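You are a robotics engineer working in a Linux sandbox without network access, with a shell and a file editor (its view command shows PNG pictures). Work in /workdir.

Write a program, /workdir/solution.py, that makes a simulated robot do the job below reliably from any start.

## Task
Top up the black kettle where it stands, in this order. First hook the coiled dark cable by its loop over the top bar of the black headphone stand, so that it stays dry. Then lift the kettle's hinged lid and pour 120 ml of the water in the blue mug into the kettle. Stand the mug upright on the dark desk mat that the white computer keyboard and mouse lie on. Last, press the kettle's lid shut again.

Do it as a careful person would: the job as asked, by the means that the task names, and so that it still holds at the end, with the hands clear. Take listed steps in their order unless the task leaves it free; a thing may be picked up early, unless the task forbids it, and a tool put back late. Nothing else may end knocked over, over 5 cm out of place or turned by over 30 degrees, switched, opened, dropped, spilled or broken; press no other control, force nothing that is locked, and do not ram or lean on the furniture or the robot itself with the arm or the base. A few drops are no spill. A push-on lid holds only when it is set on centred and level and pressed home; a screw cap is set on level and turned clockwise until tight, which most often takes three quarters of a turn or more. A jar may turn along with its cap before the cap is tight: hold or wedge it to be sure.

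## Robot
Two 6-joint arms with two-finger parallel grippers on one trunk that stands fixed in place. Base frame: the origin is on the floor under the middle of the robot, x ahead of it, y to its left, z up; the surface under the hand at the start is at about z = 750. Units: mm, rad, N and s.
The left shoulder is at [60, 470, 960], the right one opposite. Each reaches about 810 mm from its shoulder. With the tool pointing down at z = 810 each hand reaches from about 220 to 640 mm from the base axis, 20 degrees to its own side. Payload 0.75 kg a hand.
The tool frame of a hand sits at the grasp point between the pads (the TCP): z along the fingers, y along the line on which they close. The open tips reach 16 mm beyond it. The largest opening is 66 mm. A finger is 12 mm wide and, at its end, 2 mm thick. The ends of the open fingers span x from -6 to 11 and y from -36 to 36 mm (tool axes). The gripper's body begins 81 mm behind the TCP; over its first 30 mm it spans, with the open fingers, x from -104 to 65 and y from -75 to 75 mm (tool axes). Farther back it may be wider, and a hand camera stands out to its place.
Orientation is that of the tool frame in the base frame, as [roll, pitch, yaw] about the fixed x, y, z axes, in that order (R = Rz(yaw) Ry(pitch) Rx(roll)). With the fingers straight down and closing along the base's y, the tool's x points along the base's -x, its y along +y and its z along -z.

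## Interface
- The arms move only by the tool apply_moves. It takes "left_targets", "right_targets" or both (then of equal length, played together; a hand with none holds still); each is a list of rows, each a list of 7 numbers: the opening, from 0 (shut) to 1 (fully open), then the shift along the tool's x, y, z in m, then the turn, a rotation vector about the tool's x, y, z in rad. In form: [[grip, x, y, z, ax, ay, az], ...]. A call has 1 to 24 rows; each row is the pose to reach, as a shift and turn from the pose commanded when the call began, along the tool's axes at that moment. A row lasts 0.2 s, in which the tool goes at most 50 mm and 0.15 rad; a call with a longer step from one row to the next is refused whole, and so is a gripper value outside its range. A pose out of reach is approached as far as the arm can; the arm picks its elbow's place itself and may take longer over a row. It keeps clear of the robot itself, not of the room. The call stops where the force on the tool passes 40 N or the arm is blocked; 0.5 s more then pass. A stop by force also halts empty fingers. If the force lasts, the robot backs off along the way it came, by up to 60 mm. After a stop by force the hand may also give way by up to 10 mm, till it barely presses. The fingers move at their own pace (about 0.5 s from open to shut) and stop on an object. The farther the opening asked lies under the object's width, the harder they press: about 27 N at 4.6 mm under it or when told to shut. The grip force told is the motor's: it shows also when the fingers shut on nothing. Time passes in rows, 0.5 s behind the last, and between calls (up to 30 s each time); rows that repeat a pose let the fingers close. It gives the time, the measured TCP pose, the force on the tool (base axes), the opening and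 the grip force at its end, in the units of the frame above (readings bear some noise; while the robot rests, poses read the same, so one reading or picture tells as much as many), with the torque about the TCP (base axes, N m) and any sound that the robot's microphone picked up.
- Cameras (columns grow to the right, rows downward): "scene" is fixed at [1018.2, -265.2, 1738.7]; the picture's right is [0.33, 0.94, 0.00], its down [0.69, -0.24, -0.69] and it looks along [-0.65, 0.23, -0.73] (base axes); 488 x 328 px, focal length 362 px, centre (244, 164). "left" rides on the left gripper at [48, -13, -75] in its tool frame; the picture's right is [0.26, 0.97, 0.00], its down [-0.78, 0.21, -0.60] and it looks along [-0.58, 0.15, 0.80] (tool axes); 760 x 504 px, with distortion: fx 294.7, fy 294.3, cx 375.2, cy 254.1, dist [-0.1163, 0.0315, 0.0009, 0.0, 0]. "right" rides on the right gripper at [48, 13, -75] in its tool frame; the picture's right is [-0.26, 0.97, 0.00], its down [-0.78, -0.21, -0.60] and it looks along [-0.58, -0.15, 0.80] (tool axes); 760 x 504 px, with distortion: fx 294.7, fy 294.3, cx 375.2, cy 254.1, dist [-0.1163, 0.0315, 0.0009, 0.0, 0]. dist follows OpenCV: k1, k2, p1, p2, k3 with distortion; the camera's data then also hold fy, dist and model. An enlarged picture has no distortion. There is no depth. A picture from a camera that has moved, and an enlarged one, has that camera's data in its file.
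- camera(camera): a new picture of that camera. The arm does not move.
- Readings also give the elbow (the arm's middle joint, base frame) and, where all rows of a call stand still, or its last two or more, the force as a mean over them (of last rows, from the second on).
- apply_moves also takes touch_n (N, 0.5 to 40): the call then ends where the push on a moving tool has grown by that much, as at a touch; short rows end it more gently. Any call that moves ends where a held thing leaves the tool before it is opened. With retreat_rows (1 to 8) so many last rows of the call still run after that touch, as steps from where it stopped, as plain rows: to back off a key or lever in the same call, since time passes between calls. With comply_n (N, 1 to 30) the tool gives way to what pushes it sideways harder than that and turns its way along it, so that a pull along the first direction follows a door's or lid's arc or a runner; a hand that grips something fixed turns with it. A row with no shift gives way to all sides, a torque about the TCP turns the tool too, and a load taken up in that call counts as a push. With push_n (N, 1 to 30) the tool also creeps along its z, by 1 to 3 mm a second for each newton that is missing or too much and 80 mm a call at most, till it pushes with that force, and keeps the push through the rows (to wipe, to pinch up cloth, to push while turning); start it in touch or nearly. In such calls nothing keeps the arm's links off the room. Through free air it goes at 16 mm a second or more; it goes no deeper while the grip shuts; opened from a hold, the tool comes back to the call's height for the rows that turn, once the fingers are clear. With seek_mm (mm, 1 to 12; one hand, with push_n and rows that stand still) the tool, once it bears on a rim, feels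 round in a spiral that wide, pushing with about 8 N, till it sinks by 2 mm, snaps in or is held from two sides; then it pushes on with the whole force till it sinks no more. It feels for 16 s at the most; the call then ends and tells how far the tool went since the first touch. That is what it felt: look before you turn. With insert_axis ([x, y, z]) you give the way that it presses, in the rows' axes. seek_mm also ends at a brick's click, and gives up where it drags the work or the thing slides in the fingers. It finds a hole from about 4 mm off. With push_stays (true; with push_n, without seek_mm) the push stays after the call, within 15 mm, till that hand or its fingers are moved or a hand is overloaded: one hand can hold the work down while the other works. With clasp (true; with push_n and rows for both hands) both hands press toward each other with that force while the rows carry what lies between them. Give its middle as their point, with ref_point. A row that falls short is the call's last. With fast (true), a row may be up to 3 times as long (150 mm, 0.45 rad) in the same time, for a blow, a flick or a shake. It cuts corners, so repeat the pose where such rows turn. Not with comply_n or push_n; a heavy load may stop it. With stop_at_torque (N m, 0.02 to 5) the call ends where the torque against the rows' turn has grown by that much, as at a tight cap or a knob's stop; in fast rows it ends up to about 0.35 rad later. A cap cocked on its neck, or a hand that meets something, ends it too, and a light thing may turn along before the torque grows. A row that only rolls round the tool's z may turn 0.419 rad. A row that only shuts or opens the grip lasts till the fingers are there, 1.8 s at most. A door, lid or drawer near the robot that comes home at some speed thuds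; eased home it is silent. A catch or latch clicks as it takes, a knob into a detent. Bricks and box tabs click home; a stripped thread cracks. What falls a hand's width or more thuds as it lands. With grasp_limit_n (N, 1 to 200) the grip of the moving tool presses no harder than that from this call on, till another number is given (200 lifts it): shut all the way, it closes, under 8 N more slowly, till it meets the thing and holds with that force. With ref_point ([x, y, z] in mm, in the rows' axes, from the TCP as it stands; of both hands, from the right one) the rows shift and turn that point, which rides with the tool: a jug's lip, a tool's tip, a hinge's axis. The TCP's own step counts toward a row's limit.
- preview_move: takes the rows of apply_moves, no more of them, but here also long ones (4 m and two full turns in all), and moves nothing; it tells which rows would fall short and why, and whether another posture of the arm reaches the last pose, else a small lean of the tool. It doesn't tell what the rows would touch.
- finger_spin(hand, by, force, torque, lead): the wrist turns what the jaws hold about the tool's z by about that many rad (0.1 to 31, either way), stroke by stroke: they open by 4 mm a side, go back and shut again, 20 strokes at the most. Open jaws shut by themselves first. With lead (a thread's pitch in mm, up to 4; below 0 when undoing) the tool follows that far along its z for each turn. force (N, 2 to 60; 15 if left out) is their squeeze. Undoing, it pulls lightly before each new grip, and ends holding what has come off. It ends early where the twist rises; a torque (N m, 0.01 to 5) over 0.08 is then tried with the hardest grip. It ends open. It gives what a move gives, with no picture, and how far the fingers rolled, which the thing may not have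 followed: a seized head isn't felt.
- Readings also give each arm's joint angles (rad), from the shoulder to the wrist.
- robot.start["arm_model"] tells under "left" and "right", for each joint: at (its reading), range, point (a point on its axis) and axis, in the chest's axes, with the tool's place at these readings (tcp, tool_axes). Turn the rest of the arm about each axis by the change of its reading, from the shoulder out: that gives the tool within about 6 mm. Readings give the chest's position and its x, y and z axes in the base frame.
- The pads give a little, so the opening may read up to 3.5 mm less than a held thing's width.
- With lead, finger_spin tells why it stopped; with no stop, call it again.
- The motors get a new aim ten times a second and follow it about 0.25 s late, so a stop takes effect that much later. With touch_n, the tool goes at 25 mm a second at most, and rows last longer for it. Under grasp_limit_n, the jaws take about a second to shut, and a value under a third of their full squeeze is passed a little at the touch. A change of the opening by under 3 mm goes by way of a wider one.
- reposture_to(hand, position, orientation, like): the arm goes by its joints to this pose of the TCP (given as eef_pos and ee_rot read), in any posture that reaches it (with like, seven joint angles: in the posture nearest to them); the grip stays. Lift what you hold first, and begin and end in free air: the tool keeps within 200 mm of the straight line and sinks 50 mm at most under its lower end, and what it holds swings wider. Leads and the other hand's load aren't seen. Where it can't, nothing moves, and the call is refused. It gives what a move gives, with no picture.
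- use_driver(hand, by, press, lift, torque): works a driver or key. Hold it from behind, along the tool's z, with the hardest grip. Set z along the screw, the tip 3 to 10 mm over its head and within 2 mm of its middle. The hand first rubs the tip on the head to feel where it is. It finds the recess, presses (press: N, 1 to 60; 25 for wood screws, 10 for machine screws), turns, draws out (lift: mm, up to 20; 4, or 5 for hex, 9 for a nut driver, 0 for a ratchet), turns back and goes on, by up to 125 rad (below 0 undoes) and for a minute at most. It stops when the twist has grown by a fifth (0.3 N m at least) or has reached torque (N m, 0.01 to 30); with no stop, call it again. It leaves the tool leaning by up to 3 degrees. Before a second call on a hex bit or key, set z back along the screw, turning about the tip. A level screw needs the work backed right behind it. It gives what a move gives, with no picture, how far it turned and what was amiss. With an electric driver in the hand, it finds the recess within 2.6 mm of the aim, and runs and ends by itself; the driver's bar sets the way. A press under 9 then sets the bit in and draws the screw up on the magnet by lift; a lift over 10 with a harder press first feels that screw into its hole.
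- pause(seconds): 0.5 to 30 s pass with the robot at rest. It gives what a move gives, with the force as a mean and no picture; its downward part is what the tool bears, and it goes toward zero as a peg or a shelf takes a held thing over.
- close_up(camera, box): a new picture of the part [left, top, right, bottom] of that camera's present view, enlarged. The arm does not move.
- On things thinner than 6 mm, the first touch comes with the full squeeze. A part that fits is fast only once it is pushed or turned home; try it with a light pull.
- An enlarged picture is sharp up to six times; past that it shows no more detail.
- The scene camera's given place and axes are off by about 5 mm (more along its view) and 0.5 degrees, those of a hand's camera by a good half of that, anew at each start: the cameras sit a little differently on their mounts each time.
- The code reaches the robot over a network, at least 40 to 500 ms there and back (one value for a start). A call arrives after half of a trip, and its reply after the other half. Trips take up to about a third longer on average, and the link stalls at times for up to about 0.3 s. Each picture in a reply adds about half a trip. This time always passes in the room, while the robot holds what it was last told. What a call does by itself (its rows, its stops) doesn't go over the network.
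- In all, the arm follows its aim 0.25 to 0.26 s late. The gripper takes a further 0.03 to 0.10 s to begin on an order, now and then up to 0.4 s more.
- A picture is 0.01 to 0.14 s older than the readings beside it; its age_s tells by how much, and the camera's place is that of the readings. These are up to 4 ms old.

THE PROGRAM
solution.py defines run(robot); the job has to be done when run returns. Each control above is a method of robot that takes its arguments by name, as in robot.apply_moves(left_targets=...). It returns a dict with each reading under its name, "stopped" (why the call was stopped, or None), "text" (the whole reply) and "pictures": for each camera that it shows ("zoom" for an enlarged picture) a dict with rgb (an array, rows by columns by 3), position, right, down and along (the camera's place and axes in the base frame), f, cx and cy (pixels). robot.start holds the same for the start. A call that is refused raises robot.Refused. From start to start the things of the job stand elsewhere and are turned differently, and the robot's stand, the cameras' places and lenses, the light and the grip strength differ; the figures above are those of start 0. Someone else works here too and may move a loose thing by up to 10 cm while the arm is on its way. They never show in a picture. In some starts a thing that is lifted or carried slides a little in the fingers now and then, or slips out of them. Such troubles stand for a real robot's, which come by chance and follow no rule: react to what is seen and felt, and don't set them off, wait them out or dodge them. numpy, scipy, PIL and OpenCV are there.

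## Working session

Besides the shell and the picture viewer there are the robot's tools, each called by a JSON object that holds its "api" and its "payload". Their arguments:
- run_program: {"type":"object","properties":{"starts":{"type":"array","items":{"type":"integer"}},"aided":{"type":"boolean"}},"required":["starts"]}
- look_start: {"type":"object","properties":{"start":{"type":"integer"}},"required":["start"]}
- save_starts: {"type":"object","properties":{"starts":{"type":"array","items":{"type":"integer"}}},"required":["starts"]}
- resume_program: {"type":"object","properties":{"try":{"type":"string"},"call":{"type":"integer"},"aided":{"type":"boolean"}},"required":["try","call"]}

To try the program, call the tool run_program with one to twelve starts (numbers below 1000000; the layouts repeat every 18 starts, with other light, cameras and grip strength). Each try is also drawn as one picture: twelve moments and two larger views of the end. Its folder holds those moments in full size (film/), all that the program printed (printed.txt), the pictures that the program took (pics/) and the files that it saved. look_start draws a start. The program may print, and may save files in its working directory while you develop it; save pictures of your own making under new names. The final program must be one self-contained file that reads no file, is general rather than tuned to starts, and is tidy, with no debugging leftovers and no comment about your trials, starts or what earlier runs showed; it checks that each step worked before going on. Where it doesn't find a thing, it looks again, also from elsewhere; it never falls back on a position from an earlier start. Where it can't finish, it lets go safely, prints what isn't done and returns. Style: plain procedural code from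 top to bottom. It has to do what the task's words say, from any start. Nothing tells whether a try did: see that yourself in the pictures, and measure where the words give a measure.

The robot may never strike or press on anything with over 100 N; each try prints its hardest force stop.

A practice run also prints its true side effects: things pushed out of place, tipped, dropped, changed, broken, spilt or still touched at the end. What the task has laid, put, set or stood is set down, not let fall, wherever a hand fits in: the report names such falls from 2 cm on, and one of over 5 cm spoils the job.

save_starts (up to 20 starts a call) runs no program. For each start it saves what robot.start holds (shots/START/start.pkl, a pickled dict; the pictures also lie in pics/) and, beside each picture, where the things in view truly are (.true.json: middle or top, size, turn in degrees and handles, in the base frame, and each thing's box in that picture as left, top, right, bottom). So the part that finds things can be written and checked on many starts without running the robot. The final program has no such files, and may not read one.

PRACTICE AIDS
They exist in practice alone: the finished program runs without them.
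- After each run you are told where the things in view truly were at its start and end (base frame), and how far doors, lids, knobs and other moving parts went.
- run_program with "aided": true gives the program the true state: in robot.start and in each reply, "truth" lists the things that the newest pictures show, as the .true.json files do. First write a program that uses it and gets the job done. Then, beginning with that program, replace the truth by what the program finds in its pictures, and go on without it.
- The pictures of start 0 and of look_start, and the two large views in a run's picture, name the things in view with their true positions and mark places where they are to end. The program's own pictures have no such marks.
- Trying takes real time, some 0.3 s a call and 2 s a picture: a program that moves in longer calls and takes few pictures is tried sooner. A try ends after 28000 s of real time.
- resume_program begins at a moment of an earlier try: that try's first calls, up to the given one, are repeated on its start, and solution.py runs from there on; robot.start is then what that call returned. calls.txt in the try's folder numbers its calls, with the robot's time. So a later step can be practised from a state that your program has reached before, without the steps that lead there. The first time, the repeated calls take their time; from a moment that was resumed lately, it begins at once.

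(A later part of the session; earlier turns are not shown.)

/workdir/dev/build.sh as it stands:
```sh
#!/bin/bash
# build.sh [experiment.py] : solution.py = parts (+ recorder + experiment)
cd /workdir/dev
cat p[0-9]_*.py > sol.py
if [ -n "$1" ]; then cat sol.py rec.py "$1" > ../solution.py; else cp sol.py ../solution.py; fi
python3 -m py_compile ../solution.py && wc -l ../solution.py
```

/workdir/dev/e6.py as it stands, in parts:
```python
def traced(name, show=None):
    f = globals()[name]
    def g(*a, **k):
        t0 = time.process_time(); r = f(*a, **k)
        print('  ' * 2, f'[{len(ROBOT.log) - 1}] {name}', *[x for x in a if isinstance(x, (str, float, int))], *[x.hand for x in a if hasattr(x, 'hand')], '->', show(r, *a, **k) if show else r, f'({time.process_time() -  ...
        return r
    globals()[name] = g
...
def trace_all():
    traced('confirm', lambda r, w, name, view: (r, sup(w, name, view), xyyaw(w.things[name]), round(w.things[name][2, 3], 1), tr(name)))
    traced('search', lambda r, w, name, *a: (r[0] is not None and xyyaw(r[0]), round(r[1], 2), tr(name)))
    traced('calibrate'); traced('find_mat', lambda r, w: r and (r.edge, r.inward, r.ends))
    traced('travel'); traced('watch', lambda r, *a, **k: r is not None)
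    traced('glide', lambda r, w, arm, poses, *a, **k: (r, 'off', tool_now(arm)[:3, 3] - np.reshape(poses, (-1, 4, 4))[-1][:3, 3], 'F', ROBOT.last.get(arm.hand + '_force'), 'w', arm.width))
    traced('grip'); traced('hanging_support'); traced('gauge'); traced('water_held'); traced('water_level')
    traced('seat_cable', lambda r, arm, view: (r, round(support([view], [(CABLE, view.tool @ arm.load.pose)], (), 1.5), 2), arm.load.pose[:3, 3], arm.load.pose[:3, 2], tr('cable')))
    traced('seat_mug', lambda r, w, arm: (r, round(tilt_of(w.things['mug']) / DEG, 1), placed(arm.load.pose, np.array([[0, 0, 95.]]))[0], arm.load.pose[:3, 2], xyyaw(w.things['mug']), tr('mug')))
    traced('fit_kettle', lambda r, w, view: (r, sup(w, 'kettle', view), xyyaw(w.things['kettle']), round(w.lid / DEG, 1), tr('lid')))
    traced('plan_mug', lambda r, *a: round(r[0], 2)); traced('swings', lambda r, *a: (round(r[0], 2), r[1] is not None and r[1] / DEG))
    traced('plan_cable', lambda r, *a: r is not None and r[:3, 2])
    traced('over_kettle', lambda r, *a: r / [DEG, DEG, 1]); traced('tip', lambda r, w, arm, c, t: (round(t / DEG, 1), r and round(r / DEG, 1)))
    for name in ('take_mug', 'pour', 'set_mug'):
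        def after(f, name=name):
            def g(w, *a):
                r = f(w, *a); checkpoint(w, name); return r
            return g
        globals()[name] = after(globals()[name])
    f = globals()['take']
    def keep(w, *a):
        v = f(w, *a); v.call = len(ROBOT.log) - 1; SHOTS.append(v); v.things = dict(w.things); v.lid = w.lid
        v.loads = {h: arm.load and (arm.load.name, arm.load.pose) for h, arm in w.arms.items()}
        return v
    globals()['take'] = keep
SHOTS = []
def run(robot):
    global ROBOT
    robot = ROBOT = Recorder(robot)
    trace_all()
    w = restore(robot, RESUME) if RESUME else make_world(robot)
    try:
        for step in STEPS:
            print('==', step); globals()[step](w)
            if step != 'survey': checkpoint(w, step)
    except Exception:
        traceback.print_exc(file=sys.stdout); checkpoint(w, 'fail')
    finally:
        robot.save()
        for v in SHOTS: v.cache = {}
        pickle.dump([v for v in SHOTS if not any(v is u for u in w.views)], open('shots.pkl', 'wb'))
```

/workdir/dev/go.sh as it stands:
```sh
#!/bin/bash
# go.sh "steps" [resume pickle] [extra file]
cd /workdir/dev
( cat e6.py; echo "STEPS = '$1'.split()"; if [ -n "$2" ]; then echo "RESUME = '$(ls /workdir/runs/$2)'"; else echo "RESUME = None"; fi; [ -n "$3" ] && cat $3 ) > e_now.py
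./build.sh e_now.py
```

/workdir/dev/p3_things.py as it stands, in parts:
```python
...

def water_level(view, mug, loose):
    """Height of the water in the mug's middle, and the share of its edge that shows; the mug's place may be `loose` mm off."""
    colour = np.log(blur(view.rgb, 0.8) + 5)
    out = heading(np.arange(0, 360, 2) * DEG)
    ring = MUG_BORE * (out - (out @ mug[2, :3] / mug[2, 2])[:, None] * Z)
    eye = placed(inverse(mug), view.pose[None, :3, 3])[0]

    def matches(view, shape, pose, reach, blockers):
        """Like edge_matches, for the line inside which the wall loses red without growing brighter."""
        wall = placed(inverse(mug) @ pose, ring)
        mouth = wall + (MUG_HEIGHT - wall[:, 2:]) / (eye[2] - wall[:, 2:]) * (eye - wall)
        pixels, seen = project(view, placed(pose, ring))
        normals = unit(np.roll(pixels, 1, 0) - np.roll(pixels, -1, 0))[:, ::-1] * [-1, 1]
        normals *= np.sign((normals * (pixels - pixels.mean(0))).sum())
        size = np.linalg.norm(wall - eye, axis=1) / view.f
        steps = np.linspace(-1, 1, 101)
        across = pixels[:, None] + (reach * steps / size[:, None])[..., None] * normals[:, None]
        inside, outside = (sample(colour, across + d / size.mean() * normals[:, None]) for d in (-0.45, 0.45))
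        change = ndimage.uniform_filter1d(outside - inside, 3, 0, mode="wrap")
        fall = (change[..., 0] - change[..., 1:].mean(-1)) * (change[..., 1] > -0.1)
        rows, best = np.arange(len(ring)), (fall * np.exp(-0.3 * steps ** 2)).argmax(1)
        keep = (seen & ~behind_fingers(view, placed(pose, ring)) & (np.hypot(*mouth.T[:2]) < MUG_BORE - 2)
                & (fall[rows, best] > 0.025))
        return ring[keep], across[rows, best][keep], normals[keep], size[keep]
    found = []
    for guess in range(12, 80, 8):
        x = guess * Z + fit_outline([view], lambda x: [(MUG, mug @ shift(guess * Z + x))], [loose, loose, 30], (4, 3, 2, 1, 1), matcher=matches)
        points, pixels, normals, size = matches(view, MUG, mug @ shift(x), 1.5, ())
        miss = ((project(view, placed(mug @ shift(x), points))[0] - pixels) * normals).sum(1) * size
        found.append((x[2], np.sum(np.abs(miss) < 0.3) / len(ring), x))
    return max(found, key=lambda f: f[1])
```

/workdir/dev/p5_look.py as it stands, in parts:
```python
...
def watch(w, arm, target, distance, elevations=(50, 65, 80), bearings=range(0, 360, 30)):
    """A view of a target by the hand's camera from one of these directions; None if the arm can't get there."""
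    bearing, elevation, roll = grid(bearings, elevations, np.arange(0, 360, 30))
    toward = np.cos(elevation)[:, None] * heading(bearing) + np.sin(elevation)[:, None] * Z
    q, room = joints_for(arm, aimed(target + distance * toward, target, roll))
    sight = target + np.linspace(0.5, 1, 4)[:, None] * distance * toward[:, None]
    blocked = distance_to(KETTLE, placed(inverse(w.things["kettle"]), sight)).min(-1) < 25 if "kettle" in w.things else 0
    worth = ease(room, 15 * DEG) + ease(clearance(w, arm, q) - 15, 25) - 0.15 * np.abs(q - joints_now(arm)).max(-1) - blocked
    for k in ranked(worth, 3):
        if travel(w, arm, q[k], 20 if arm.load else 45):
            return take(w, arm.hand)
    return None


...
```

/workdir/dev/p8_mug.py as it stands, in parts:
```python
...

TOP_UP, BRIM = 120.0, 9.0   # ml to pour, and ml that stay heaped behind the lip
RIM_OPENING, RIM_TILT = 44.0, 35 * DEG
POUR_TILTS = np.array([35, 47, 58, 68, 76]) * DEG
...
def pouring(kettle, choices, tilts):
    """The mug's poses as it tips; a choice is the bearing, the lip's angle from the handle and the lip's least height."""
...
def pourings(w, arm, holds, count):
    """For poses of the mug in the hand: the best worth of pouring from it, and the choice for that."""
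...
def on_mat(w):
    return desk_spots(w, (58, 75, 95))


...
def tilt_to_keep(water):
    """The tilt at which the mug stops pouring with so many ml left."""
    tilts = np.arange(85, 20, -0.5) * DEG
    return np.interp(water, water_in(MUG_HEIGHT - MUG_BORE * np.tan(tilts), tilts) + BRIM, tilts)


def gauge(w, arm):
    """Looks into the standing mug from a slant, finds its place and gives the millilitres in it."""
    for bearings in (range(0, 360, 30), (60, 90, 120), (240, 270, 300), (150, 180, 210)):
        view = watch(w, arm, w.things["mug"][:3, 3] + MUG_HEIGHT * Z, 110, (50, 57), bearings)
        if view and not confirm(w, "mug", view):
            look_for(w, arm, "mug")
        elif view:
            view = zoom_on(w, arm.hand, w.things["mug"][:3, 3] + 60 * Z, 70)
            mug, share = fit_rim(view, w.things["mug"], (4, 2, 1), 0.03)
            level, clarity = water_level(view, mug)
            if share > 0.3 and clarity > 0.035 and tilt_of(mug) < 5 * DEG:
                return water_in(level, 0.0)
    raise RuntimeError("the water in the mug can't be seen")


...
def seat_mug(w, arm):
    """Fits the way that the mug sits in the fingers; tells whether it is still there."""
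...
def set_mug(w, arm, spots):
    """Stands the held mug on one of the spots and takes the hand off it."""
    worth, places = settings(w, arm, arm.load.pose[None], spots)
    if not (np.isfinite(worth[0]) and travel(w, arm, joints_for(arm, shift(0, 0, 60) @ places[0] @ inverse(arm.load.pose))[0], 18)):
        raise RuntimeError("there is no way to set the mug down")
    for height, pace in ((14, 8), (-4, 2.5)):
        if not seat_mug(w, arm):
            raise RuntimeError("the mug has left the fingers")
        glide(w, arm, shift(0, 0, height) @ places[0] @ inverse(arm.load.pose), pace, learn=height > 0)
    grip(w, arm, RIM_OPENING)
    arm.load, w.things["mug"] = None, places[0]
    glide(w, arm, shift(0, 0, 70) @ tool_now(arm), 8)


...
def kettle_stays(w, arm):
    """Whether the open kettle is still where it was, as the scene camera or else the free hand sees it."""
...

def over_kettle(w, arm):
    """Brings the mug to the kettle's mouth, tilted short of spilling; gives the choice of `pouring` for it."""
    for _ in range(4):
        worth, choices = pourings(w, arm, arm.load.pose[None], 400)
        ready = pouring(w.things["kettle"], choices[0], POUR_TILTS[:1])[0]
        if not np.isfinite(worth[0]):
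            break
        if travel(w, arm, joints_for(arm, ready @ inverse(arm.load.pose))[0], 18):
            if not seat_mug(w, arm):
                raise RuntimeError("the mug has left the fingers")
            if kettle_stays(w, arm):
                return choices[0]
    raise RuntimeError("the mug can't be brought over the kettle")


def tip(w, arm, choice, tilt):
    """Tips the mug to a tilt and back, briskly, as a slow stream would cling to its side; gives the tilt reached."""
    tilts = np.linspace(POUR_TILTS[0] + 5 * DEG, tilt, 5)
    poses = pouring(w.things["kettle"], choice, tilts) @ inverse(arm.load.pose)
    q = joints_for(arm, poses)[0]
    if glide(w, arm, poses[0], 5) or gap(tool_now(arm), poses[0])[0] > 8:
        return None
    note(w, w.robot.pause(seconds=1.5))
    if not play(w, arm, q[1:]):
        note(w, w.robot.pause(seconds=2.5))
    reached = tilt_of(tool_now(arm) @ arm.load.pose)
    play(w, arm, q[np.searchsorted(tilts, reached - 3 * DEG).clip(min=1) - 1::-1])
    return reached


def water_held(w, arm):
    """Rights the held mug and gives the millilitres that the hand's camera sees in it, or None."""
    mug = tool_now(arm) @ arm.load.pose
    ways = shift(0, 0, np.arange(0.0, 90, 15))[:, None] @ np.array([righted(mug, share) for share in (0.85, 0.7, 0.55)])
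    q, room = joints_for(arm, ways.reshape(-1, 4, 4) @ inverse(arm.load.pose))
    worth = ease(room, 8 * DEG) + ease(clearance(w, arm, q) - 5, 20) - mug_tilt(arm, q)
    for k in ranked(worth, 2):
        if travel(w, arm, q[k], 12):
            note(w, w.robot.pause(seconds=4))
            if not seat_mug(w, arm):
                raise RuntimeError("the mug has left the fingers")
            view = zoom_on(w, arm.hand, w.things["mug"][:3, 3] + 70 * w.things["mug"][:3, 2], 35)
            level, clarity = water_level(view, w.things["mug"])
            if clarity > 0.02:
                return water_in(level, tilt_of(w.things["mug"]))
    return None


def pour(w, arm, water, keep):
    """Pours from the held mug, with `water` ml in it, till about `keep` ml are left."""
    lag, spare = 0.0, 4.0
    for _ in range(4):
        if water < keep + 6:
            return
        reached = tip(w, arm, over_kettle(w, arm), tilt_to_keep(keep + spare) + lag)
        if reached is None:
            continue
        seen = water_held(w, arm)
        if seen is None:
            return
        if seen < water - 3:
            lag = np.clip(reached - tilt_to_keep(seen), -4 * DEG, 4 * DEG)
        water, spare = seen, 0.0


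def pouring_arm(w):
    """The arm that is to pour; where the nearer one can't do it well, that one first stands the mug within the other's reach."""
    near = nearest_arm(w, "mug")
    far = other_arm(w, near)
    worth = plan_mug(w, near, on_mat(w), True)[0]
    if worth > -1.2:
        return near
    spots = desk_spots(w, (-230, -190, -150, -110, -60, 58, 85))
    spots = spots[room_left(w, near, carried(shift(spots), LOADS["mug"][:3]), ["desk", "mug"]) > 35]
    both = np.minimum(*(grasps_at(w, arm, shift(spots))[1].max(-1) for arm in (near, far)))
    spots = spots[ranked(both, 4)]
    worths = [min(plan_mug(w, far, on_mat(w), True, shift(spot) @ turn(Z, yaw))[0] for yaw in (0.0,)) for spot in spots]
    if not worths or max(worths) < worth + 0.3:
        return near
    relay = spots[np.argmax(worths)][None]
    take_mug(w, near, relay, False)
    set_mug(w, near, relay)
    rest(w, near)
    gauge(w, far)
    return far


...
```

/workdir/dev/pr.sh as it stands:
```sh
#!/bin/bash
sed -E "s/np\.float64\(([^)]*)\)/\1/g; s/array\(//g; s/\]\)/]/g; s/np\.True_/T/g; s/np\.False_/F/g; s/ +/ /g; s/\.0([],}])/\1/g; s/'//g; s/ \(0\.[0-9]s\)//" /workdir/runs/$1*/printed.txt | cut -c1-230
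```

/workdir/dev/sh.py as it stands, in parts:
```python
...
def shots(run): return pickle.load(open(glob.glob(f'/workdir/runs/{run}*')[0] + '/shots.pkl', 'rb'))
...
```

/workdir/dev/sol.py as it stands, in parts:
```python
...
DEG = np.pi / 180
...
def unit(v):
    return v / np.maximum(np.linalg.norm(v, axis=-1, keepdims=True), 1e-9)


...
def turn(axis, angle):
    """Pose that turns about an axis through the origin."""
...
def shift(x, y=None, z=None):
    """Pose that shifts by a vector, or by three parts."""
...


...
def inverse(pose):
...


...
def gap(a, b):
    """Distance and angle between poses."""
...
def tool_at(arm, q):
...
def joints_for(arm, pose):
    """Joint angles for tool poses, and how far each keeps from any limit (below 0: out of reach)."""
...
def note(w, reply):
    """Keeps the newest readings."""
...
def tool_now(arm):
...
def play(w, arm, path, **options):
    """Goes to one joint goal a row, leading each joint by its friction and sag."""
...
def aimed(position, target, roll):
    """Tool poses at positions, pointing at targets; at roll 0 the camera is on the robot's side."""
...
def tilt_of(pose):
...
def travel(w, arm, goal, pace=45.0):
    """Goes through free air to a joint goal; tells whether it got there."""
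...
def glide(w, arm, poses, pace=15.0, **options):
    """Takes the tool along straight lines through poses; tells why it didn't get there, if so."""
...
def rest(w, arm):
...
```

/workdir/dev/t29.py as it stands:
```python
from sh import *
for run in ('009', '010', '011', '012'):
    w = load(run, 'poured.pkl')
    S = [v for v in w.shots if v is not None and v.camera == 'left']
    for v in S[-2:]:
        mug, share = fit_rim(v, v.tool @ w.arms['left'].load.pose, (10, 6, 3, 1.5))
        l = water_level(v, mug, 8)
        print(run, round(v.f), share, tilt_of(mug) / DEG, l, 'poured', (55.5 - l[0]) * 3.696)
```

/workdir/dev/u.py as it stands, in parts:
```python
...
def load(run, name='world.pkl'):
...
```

```bash
cd /workdir/dev; python3 - <<'E'
s=open('p3_things.py').read()
s=s.replace("across + d / size.mean() * normals[:, None]) for d in (-0.45, 0.45))","across + side * max(0.45 / size.mean(), 1.3) * normals[:, None]) for side in (-1, 1))")
s=s.replace("        found.append((x[2], np.sum(np.abs(miss) < 0.3) / len(ring), x))","        found.append((x[2], np.sum(np.abs(miss) < 0.3) / len(ring)))\n        DEBUG.append((found[-1][1], x))")
s=s.replace("def water_level(","DEBUG = []\ndef water_level(")
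open('p3_things.py','w').write(s)

s=open('p5_look.py').read()
s=s.replace("""    q, room = joints_for(arm, aimed(target + distance * toward, target, roll))
""","""    way = unit(distance * Z - w.on_tool[arm.hand][:3, 3])
    askew = shift(0, 0, distance) @ turn(unit(np.cross(way, Z)), np.arccos(way[2])) @ shift(0, 0, -distance)
    q, room = joints_for(arm, aimed(target + distance * toward, target, roll) @ askew)
""")
open('p5_look.py','w').write(s)

s=open('p8_mug.py').read()
s=s.replace('''110, (50, 57), bearings)''','''90, (60, 68, 76), bearings)''')
s=s.replace('''            level, clarity = water_level(view, mug)
            if share > 0.3 and clarity > 0.035 and tilt_of(mug) < 5 * DEG:
''','''            level, edge = water_level(view, mug, 0.4)
            if share > 0.3 and edge > 0.2 and tilt_of(mug) < 5 * DEG:
''')
i=s.index('def tip('); j=s.index('def water_held')
s=s[:i]+'''def tip(w, arm, choice, tilt):
    """Tips the mug to a tilt and back, briskly, as a slow stream would cling to its side; gives the tilt reached."""
    def joints_at(tilts):
        return joints_for(arm, pouring(w.things["kettle"], choice, tilts) @ inverse(arm.load.pose))[0]
    tilts = np.linspace(POUR_TILTS[0] + 5 * DEG, tilt - 2 * DEG, 5)
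    ready = tool_at(arm, joints_at(tilts)[0])
    if glide(w, arm, ready, 5) or gap(tool_now(arm), ready)[0] > 8:
        return None
    note(w, w.robot.pause(seconds=1.5))
    if not play(w, arm, joints_at(tilts[1:])) and seat_mug(w, arm) and not play(w, arm, joints_at(np.array([tilt]))):
        note(w, w.robot.pause(seconds=2))
    seat_mug(w, arm)
    reached = tilt_of(w.things["mug"])
    play(w, arm, joints_at(np.linspace(reached, tilts[0], 5)[1:]))
    return reached


'''+s[j:]
s=s.replace('''            level, clarity = water_level(view, w.things["mug"])
            if clarity > 0.02:
''','''            level, edge = water_level(view, w.things["mug"], 8)
            if edge > 0.3:
''')
i=s.index('def pour('); j=s.index('def pouring_arm')
s=s[:i]+'''def pour(w, arm, water, keep):
    """Pours from the held mug, with `water` ml in it, till about `keep` ml are left."""
    lag, spare, choice = 0.0, 3.0, None
    for _ in range(4):
        if water < keep + 7:
            return
        choice = over_kettle(w, arm, choice)
        reached = tip(w, arm, choice, tilt_to_keep(keep + spare) + lag)
        if reached is None:
            choice = None
            continue
        seen = water_held(w, arm)
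        if seen is None:
            return
        lag = np.clip(reached - tilt_to_keep(seen), -4 * DEG, 4 * DEG) if seen < water - 3 else lag + 1.5 * DEG
        water, spare = seen, 0.0


'''+s[j:]
i=s.index('def over_kettle('); j=s.index('def tip(')
s=s[:i]+'''def over_kettle(w, arm, choice):
    """Brings the mug to the kettle's mouth, tilted short of spilling; gives the choice of `pouring`, kept if it still serves."""
    for _ in range(4):
        if choice is None:
            worth, (choice,) = pourings(w, arm, arm.load.pose[None], 400)
            if not np.isfinite(worth[0]):
                break
        ready = pouring(w.things["kettle"], choice, POUR_TILTS[:1])[0]
        if travel(w, arm, joints_for(arm, ready @ inverse(arm.load.pose))[0], 18):
            if not seat_mug(w, arm):
                raise RuntimeError("the mug has left the fingers")
            if kettle_stays(w, arm):
                return choice
        choice = None
    raise RuntimeError("the mug can't be brought over the kettle")


'''+s[j:]
open('p8_mug.py','w').write(s)
s=open('e6.py').read()
s=s.replace("traced('water_level')","traced('water_level', lambda r, *a: (np.array(r), max(DEBUG[-9:], key=lambda d: d[0])[1]))")
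open('e6.py','w').write(s)
E
./build.sh; python3 - <<'E'
import sys; sys.path.insert(0,'/workdir/dev')
from sh import *
print([ (k, round(tilt_to_keep(k)/DEG,1)) for k in (43,60,66,74,79,122)])
for run, pairs in (('015', ((25, 29), (39, 43))), ('014', ((102, 107),))):
    w = load('014', 'open_lid.pkl'); arm = w.arms['left']
    L = pickle.load(open(glob.glob(f'/workdir/runs/{run}*')[0] + '/log.pkl', 'rb')); S = shots(run)
    for a, b in pairs:
        for e in L[:a]: note(w, e[2])
        hold = next(v for v in S if v.call == b + 1).loads['left'][1]
        print(run, tilt_of(tool_now(arm) @ hold) / DEG, tilt_of(tool_now(arm) @ next(v for v in S if v.call == b).loads['left'][1]) / DEG)
E
python3 t29.py | sed 's/np.float64//g' 2>&1 | tail -3
```

```text
1805 ../solution.py
[(43, np.float64(77.0)), (60, np.float64(72.9)), (66, np.float64(71.6)), (74, np.float64(69.9)), (79, np.float64(68.9)), (122, np.float64(60.9))]
015 67.8995889644119 71.37491804774682
015 75.16920342916161 75.35667674085958
014 69.10166827429134 71.82147094903031
011 295 0.4166666666666667 60.349414254738264 ((28.218409484805804), (0.08888888888888889)) poured 100.83275854415776
011 295 0.45 5.367682206700532 ((39.274800509678215), (0.15)) poured 59.96833731622932
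012 295 0.45 5.867681625407433 ((24.807018672687377), (0.21666666666666667)) poured 113.44125898574745
```

```bash
cd /workdir/dev; sed -i 's/TOP_UP, BRIM = 120.0, 9.0/TOP_UP, BRIM = 120.0, 3.0/' p8_mug.py; cat > x1.py <<'E'
_pouring = pouring
def pouring(kettle, choices, tilts): return _pouring(shift(40, 230, -40) @ kettle, choices, tilts)
def desk_pour(w):
    arm = w.arms['left']
    print('held', water_held(w, arm))
    pour(w, arm, 180, 60)
    set_mug(w, arm, on_mat(w))
    for e in range(3):
        print(gauge(w, arm)); rest(w, arm)
E
./go.sh "desk_pour" "015*/take_mug.pkl" x1.py; grep -n "^92 " ../runs/015*/calls.txt
```

```text
1914 ../solution.py
92:92 217.5 s camera
```

{"api": "resume_program", "payload": {"try": "015_start2", "call": 92, "aided": true}}

```text
start 2: the program ran to its end; ended at 379 s after 69 calls; force stops 0; side effects: spilled 128 ml or g; something was spilt; picture: runs/016_start2/film.png
truly, at the start (base frame, mm): coiled cable middle [328.0, -363.0, 757.0], turned 87.0 degrees; headphone stand top [476.0, -439.0, 1020.0], turned -171.0 degrees; kettle lid middle [367.0, -39.0, 949.0], turned to -0.0 degrees (shut 0.0, open 82.0); mug middle [364.0, 172.0, 797.0], turned 88.0 degrees; kettle middle [379.0, -64.0, 848.0], turned -64.0 degrees; desk mat middle [716.0, 255.0, 751.0], turned -91.0 degrees; kettle switch middle [303.0, -129.0, 772.0], turned to -0.0 degrees (shut 0.0, open 14.0)
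truly, at the end (base frame, mm): coiled cable middle [484.0, -428.0, 978.0], turned 19.0 degrees; headphone stand top [479.0, -436.0, 1020.0], turned -176.0 degrees; kettle lid middle [389.0, -84.0, 1006.0], turned to 81.8 degrees (shut 0.0, open 82.0); mug middle [639.0, 494.0, 800.0], turned 160.0 degrees; kettle middle [379.0, -64.0, 848.0], turned -64.0 degrees; desk mat middle [716.0, 255.0, 751.0], turned -91.0 degrees; kettle switch middle [303.0, -129.0, 772.0], turned to 0.0 degrees (shut 0.0, open 14.0)
truly, parts that move: kettle lid turns from 0 (shut) to 82 (open) degrees: -0 at the start, -0 to 81.8 on the way, 81.8 at the end; kettle switch turns from 0 (shut) to 14 (open) degrees: -0 at the start, -0 to -0 on the way, 0 at the end; arrow left key slides from 0 (shut) to 2 (open) mm: -0 at the start, -0 to -0 on the way, -0 at the end; arrow right key slides from 0 (shut) to 2 (open) mm: -0 at the start, -0 to -0 on the way, -0 at the end; right alt key slides from 0 (shut) to 2 (open) mm: -0 at the start, -0 to -0 on the way, -0 at the end; number pad zero key slides from 0 (shut) to 2 (open) mm: -0 at the start, -0 to -0 on the way, -0 at the end; number pad point key slides from 0 (shut) to 2 (open) mm: -0 at the start, -0 to -0 on the way, -0 at the end; right shift key slides from 0 (shut) to 2 (open) mm: -0 at the start, -0 to -0 on the way, -0 at the end
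), array([ 443.55,  183.39, -109.32]), {'centre': [441.0, 167.0, 962.0], 'yaw': -114.0, 'tilt': 7}) (0.1s)
     [44] water_level 8 -> (array([20.29,  0.53]), array([-1.88,  1.3 , 20.29])) (0.2s)
     [44] water_held left -> 52.83415447365311 (0.3s)
CHECKPOINT pour call 44
     [50] travel 18 left -> True (0.3s)
     [51] seat_mug left -> (True, np.float64(0.8), array([  7.5 , -34.71, -10.18]), array([ 0.41,  0.11, -0.91]), array([645.62, 496.69, 164.94]), {'centre': [637.0, 496.0, 858.0], 'yaw': 160.0, 'tilt': 2}) (0.1s)
     [52] glide 8 left -> (None, 'off', array([2.38, 0.03, 9.05]), 'F', [2.3, 0.1, 3.1], 'w', 5.0) (0.0s)
     [53] seat_mug left -> (True, np.float64(1.2), array([  7.5 , -34.69, -10.12]), array([ 0.41,  0.12, -0.9 ]), array([649.69, 496.54, 164.78]), {'centre': [640.0, 496.0, 823.0], 'yaw': 160.0, 'tilt': 3}) (0.1s)
     [54] glide 2.5 left -> (None, 'off', array([0.31, 0.13, 4.99]), 'F', [6.1, 0.6, 6.1], 'w', 5.0) (0.0s)
     [55] grip 44.0 left -> 44.1 (0.0s)
     [56] glide 8 left -> (None, 'off', array([1.09, 2.22, 2.54]), 'F', [1.4, -1.0, -7.6], 'w', 44.1) (0.0s)
CHECKPOINT set_mug call 56
     [57] travel 45 left -> True (0.0s)
     [58] watch 90 left -> True (0.1s)
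     [58] confirm mug -> (np.True_, np.float64(0.64), array([647.96, 494.01, 161.89]), np.float64(753.5), {'centre': [639.0, 494.0, 800.0], 'yaw': 160.0, 'tilt': 0}) (0.1s)
     [59] water_level 0.4 -> (array([19.98,  0.52]), array([-0.14,  0.07, 19.98])) (0.2s)
     [59] gauge left -> 51.687874092323526 (0.4s)
51.687874092323526
     [61] travel left -> True (0.1s)
     [62] travel 45 left -> True (0.0s)
     [63] watch 90 left -> True (0.1s)
     [63] confirm mug -> (np.True_, np.float64(0.53), array([647.72, 491.77, 160.34]), np.float64(755.2), {'centre': [639.0, 494.0, 800.0], 'yaw': 160.0, 'tilt': 0}) (0.1s)
     [64] water_level 0.4 -> (array([19.64,  0.24]), array([-0.  , -0.02, 19.64])) (0.2s)
     [64] gauge left -> 50.43135797476408 (0.5s)
50.43135797476408
     [65] travel left -> True (0.0s)
     [66] travel 45 left -> True (0.0s)
     [67] watch 90 left -> True (0.1s)
     [67] confirm mug -> (np.True_, np.float64(0.52), array([647.84, 491.58, 160.06]), np.float64(755.2), {'centre': [639.0, 494.0, 800.0], 'yaw': 160.0, 'tilt': 0}) (0.1s)
     [68] water_level 0.4 -> (array([19.78,  0.23]), array([ 0.  , -0.05, 19.78])) (0.2s)
     [68] gauge left -> 50.92598391731201 (0.4s)
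50.92598391731201
     [69] travel left -> True (0.0s)
CHECKPOINT desk_pour call 69
```

```bash
cd /workdir/dev; ./pr.sh 016 | head -36; python3 sh.py 016 $(./pr.sh 016 | grep -E "seat_mug" | sed -n '3,4p' | sed -E 's/ \[([0-9]+)\].*/\1/') 59 64
```

```text
== desk_pour
 [1] travel 12 left -> True
 [3] seat_mug left -> (True, 0.7, [ 4.15, -36.83, -7.06], [ 0.47, -0.04, -0.88], [358.09, 157.13, 84.94], {centre: [366, 168, 904], yaw: 82, tilt: 1})
 [4] water_level 8 -> ([52.05, 0.26], [-0.35, 0.97, 52.05])
 [5] travel 12 left -> True
 [7] seat_mug left -> (True, 0.3, [ 4.11, -36.86, -7.09], [ 0.46, -0.05, -0.89], [357.93, 159.44, 84.77], {centre: [366, 171, 888], yaw: 82, tilt: 2})
 [8] water_level 8 -> ([51.84, 0.27], [-0.26, 0.9 , 51.84])
 [8] water_held left -> None
held None
 [13] travel 18 left -> True
 [14] seat_mug left -> (True, 31.4, [ 7.4 , -36. , -10.02], [ 0.47, 0.02, -0.88], [ 478.47, 160.07, -110.97], {centre: [459, 155, 971], yaw: -114, tilt: 29})
 [15] fit_kettle -> (True, 0.65, [363.19, -32.51, -62.44], 82.2, {centre: [389, -84, 1006], now: 81.8})
 [15] over_kettle left -> [ 150. -100.82 30. ]
 [16] glide 5 left -> (None, off, [-0.83, -1.93, -6.43], F, [13.2, -16.2, -3.8], w, 5.1)
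 [19] seat_mug left -> (True, 67.5, [ 8.2 , -35.48, -11.35], [ 0.46, 0.04, -0.89], [ 497.33, 148.67, -115.25], {centre: [463, 152, 962], yaw: -115, tilt: 64})
 [22] seat_mug left -> (True, 69.6, [ 8.11, -35.08, -10.5 ], [ 0.45, 0.06, -0.89], [ 498.66, 148.29, -115.82], {centre: [463, 151, 963], yaw: -116, tilt: 67})
 [23] tip 1.2385694643625054 left -> (71, 69.6)
 [25] travel 12 left -> True
 [27] seat_mug left -> (True, 5.6, [ 7.68, -35.15, -10.02], [ 0.44, 0.08, -0.9 ], [ 443.57, 184.62, -109.22], {centre: [441, 168, 961], yaw: -115, tilt: 7})
 [28] water_level 8 -> ([27.78, 0.51], [-2.18, 1.1 , 27.78])
 [28] water_held left -> 80.4986702004403
 [29] travel 18 left -> True
 [30] seat_mug left -> (True, 34.3, [ 7.54, -35.22, -10.05], [ 0.43, 0.08, -0.9 ], [ 483.79, 156.39, -110.65], {centre: [463, 150, 962], yaw: -114, tilt: 34})
 [31] fit_kettle -> (True, 0.65, [363.1 , -32.5 , -62.23], 82.4, {centre: [389, -84, 1006], now: 81.8})
 [31] over_kettle left -> [ 150. -100.82 30. ]
 [32] glide 5 left -> (None, off, [-0.81, -0.01, -1.75], F, [12.7, -15.8, -4.3], w, 5.0)
 [35] seat_mug left -> (True, 71.4, [ 7.7 , -34.71, -10.36], [ 0.42, 0.08, -0.9 ], [ 497.89, 146.54, -116.62], {centre: [461, 150, 966], yaw: -116, tilt: 70})
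 [38] seat_mug left -> (True, 73.7, [ 7.66, -34.63, -10.6 ], [ 0.42, 0.09, -0.91], [ 497.41, 146.29, -117.13], {centre: [460, 151, 968], yaw: -117, tilt: 73})
 [39] tip 1.2882856686991977 left -> (73.8, 73.7)
 [41] travel 12 left -> True
 [43] seat_mug left -> (True, 5.9, [ 7.95, -34.85, -10.58], [ 0.42, 0.1 , -0.9 ], [ 443.55, 183.39, -109.32], {centre: [441, 167, 962], yaw: -114, tilt: 7})
 [44] water_level 8 -> ([20.29, 0.53], [-1.88, 1.3 , 20.29])
 [44] water_held left -> 52.83415447365311
CHECKPOINT pour call 44
 [50] travel 18 left -> True
 [51] seat_mug left -> (True, 0.8, [ 7.5 , -34.71, -10.18], [ 0.41, 0.11, -0.91], [645.62, 496.69, 164.94], {centre: [637, 496, 858], yaw: 160, tilt: 2})
```

View /workdir/pics/m.png

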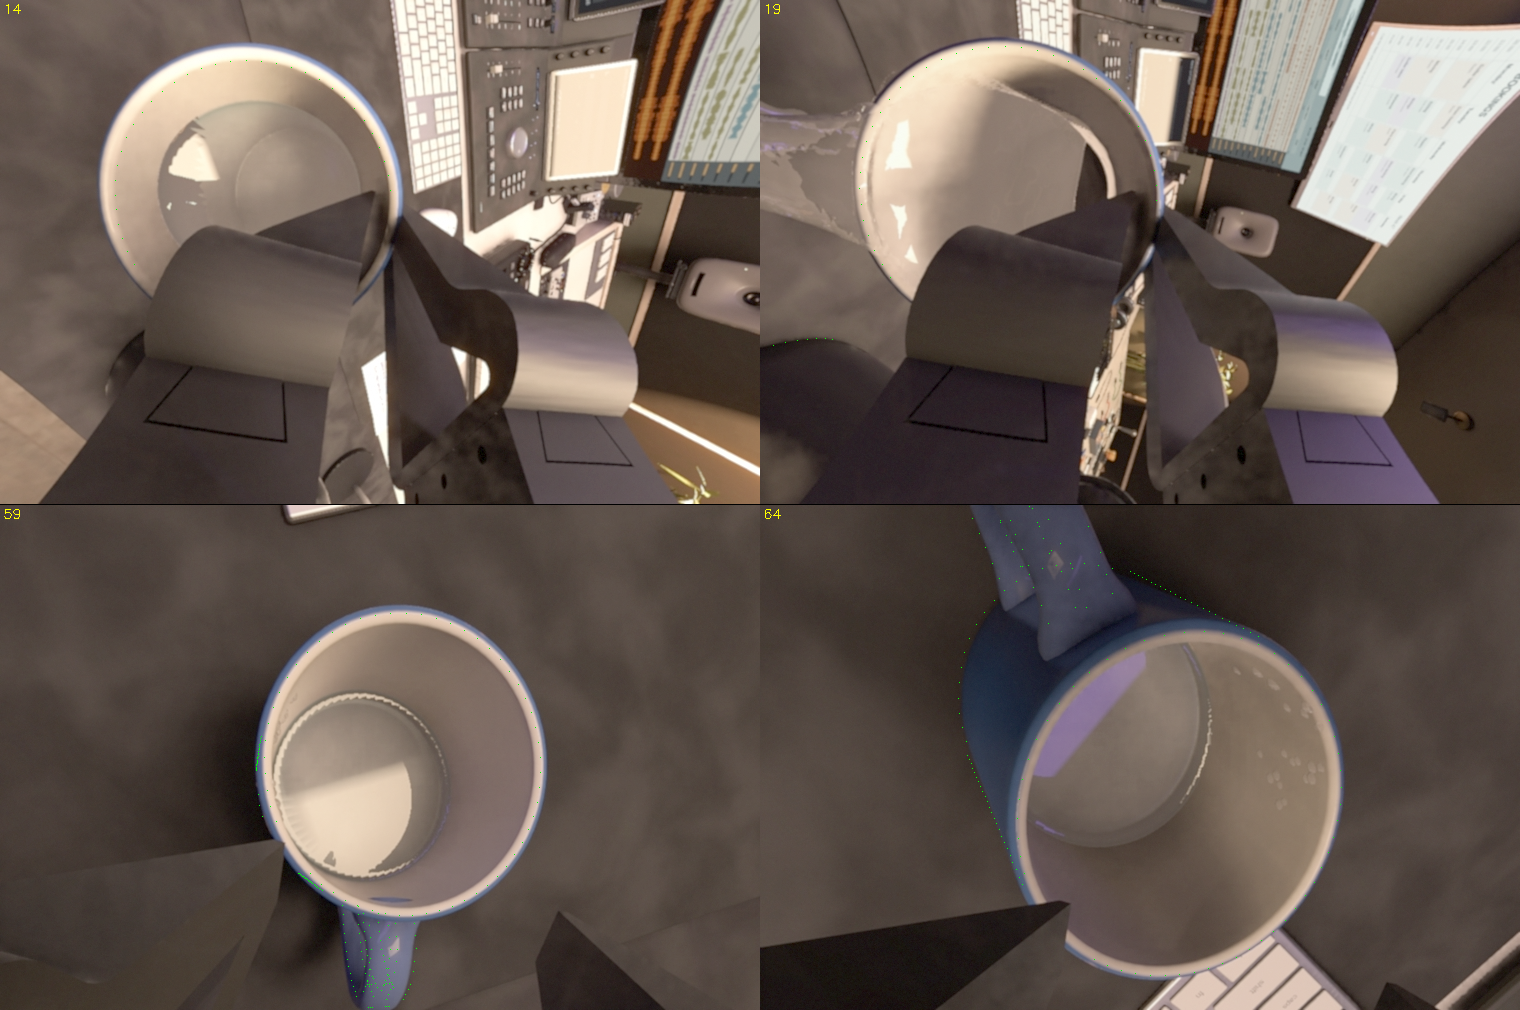

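```bash
cd /workdir/dev; python3 - <<'E'
s=open('p8_mug.py').read()
s=s.replace('90, (60, 68, 76), bearings)','90, (68, 76), bearings)')
s=s.replace('''would cling to its side; gives the tilt reached."""''','''would cling to its side; gives the tool's pose at the turn."""''')
s=s.replace('''    seat_mug(w, arm)
    reached = tilt_of(w.things["mug"])
    play(w, arm, joints_at(np.linspace(reached, tilts[0], 5)[1:]))
    return reached
''','''    reached = tool_now(arm)
    play(w, arm, joints_at(np.linspace(tilt_of(reached @ arm.load.pose), tilts[0], 5)[1:]))
    return reached
''')
s=s.replace('''        lag = np.clip(reached - tilt_to_keep(seen), -4 * DEG, 4 * DEG) if seen < water - 3 else lag + 1.5 * DEG
        water, spare = seen, 0.0
''','''        if seen < water - 3:
            lag = np.clip(tilt_of(reached @ arm.load.pose) - tilt_to_keep(seen), -4 * DEG, 4 * DEG)
        else:
            lag += DEG
        water, spare = seen, 2.0
''')
s=s.replace("lag, spare, choice = 0.0, 3.0, None","lag, spare, choice = 0.0, 4.0, None")
s=s.replace("((14, 8), (-4, 2.5))","((16, 8), (-6, 2.5))")
open('p8_mug.py','w').write(s)
s=open('e6.py').read()
s=s.replace("lambda r, w, arm, c, t: (round(t / DEG, 1), r and round(r / DEG, 1))","lambda r, w, arm, c, t: (round(t / DEG, 1), r is not None and round(tilt_of(r @ arm.load.pose) / DEG, 1))")
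s=s.replace("""    f = globals()['take']
""","""    traced('tilt_to_keep', lambda r, *a: round(r / DEG, 1))
    f = globals()['take']
""")
s=s.replace("""        print('  ' * 2, f'[{len(ROBOT.log) - 1}] {name}'""","""        print('  ' * 2, f'[{len(ROBOT.log) - 1}] {name}'""")
s=s.replace("""        pickle.dump([v for v in SHOTS""","""        sys.stdout.flush(); print('.' * 6000)
        pickle.dump([v for v in SHOTS""") if False else s
open('e6.py','w').write(s)
E
./go.sh "survey find_things hang_cable open_lid top_up shut_lid"
```

```text
1908 ../solution.py
```

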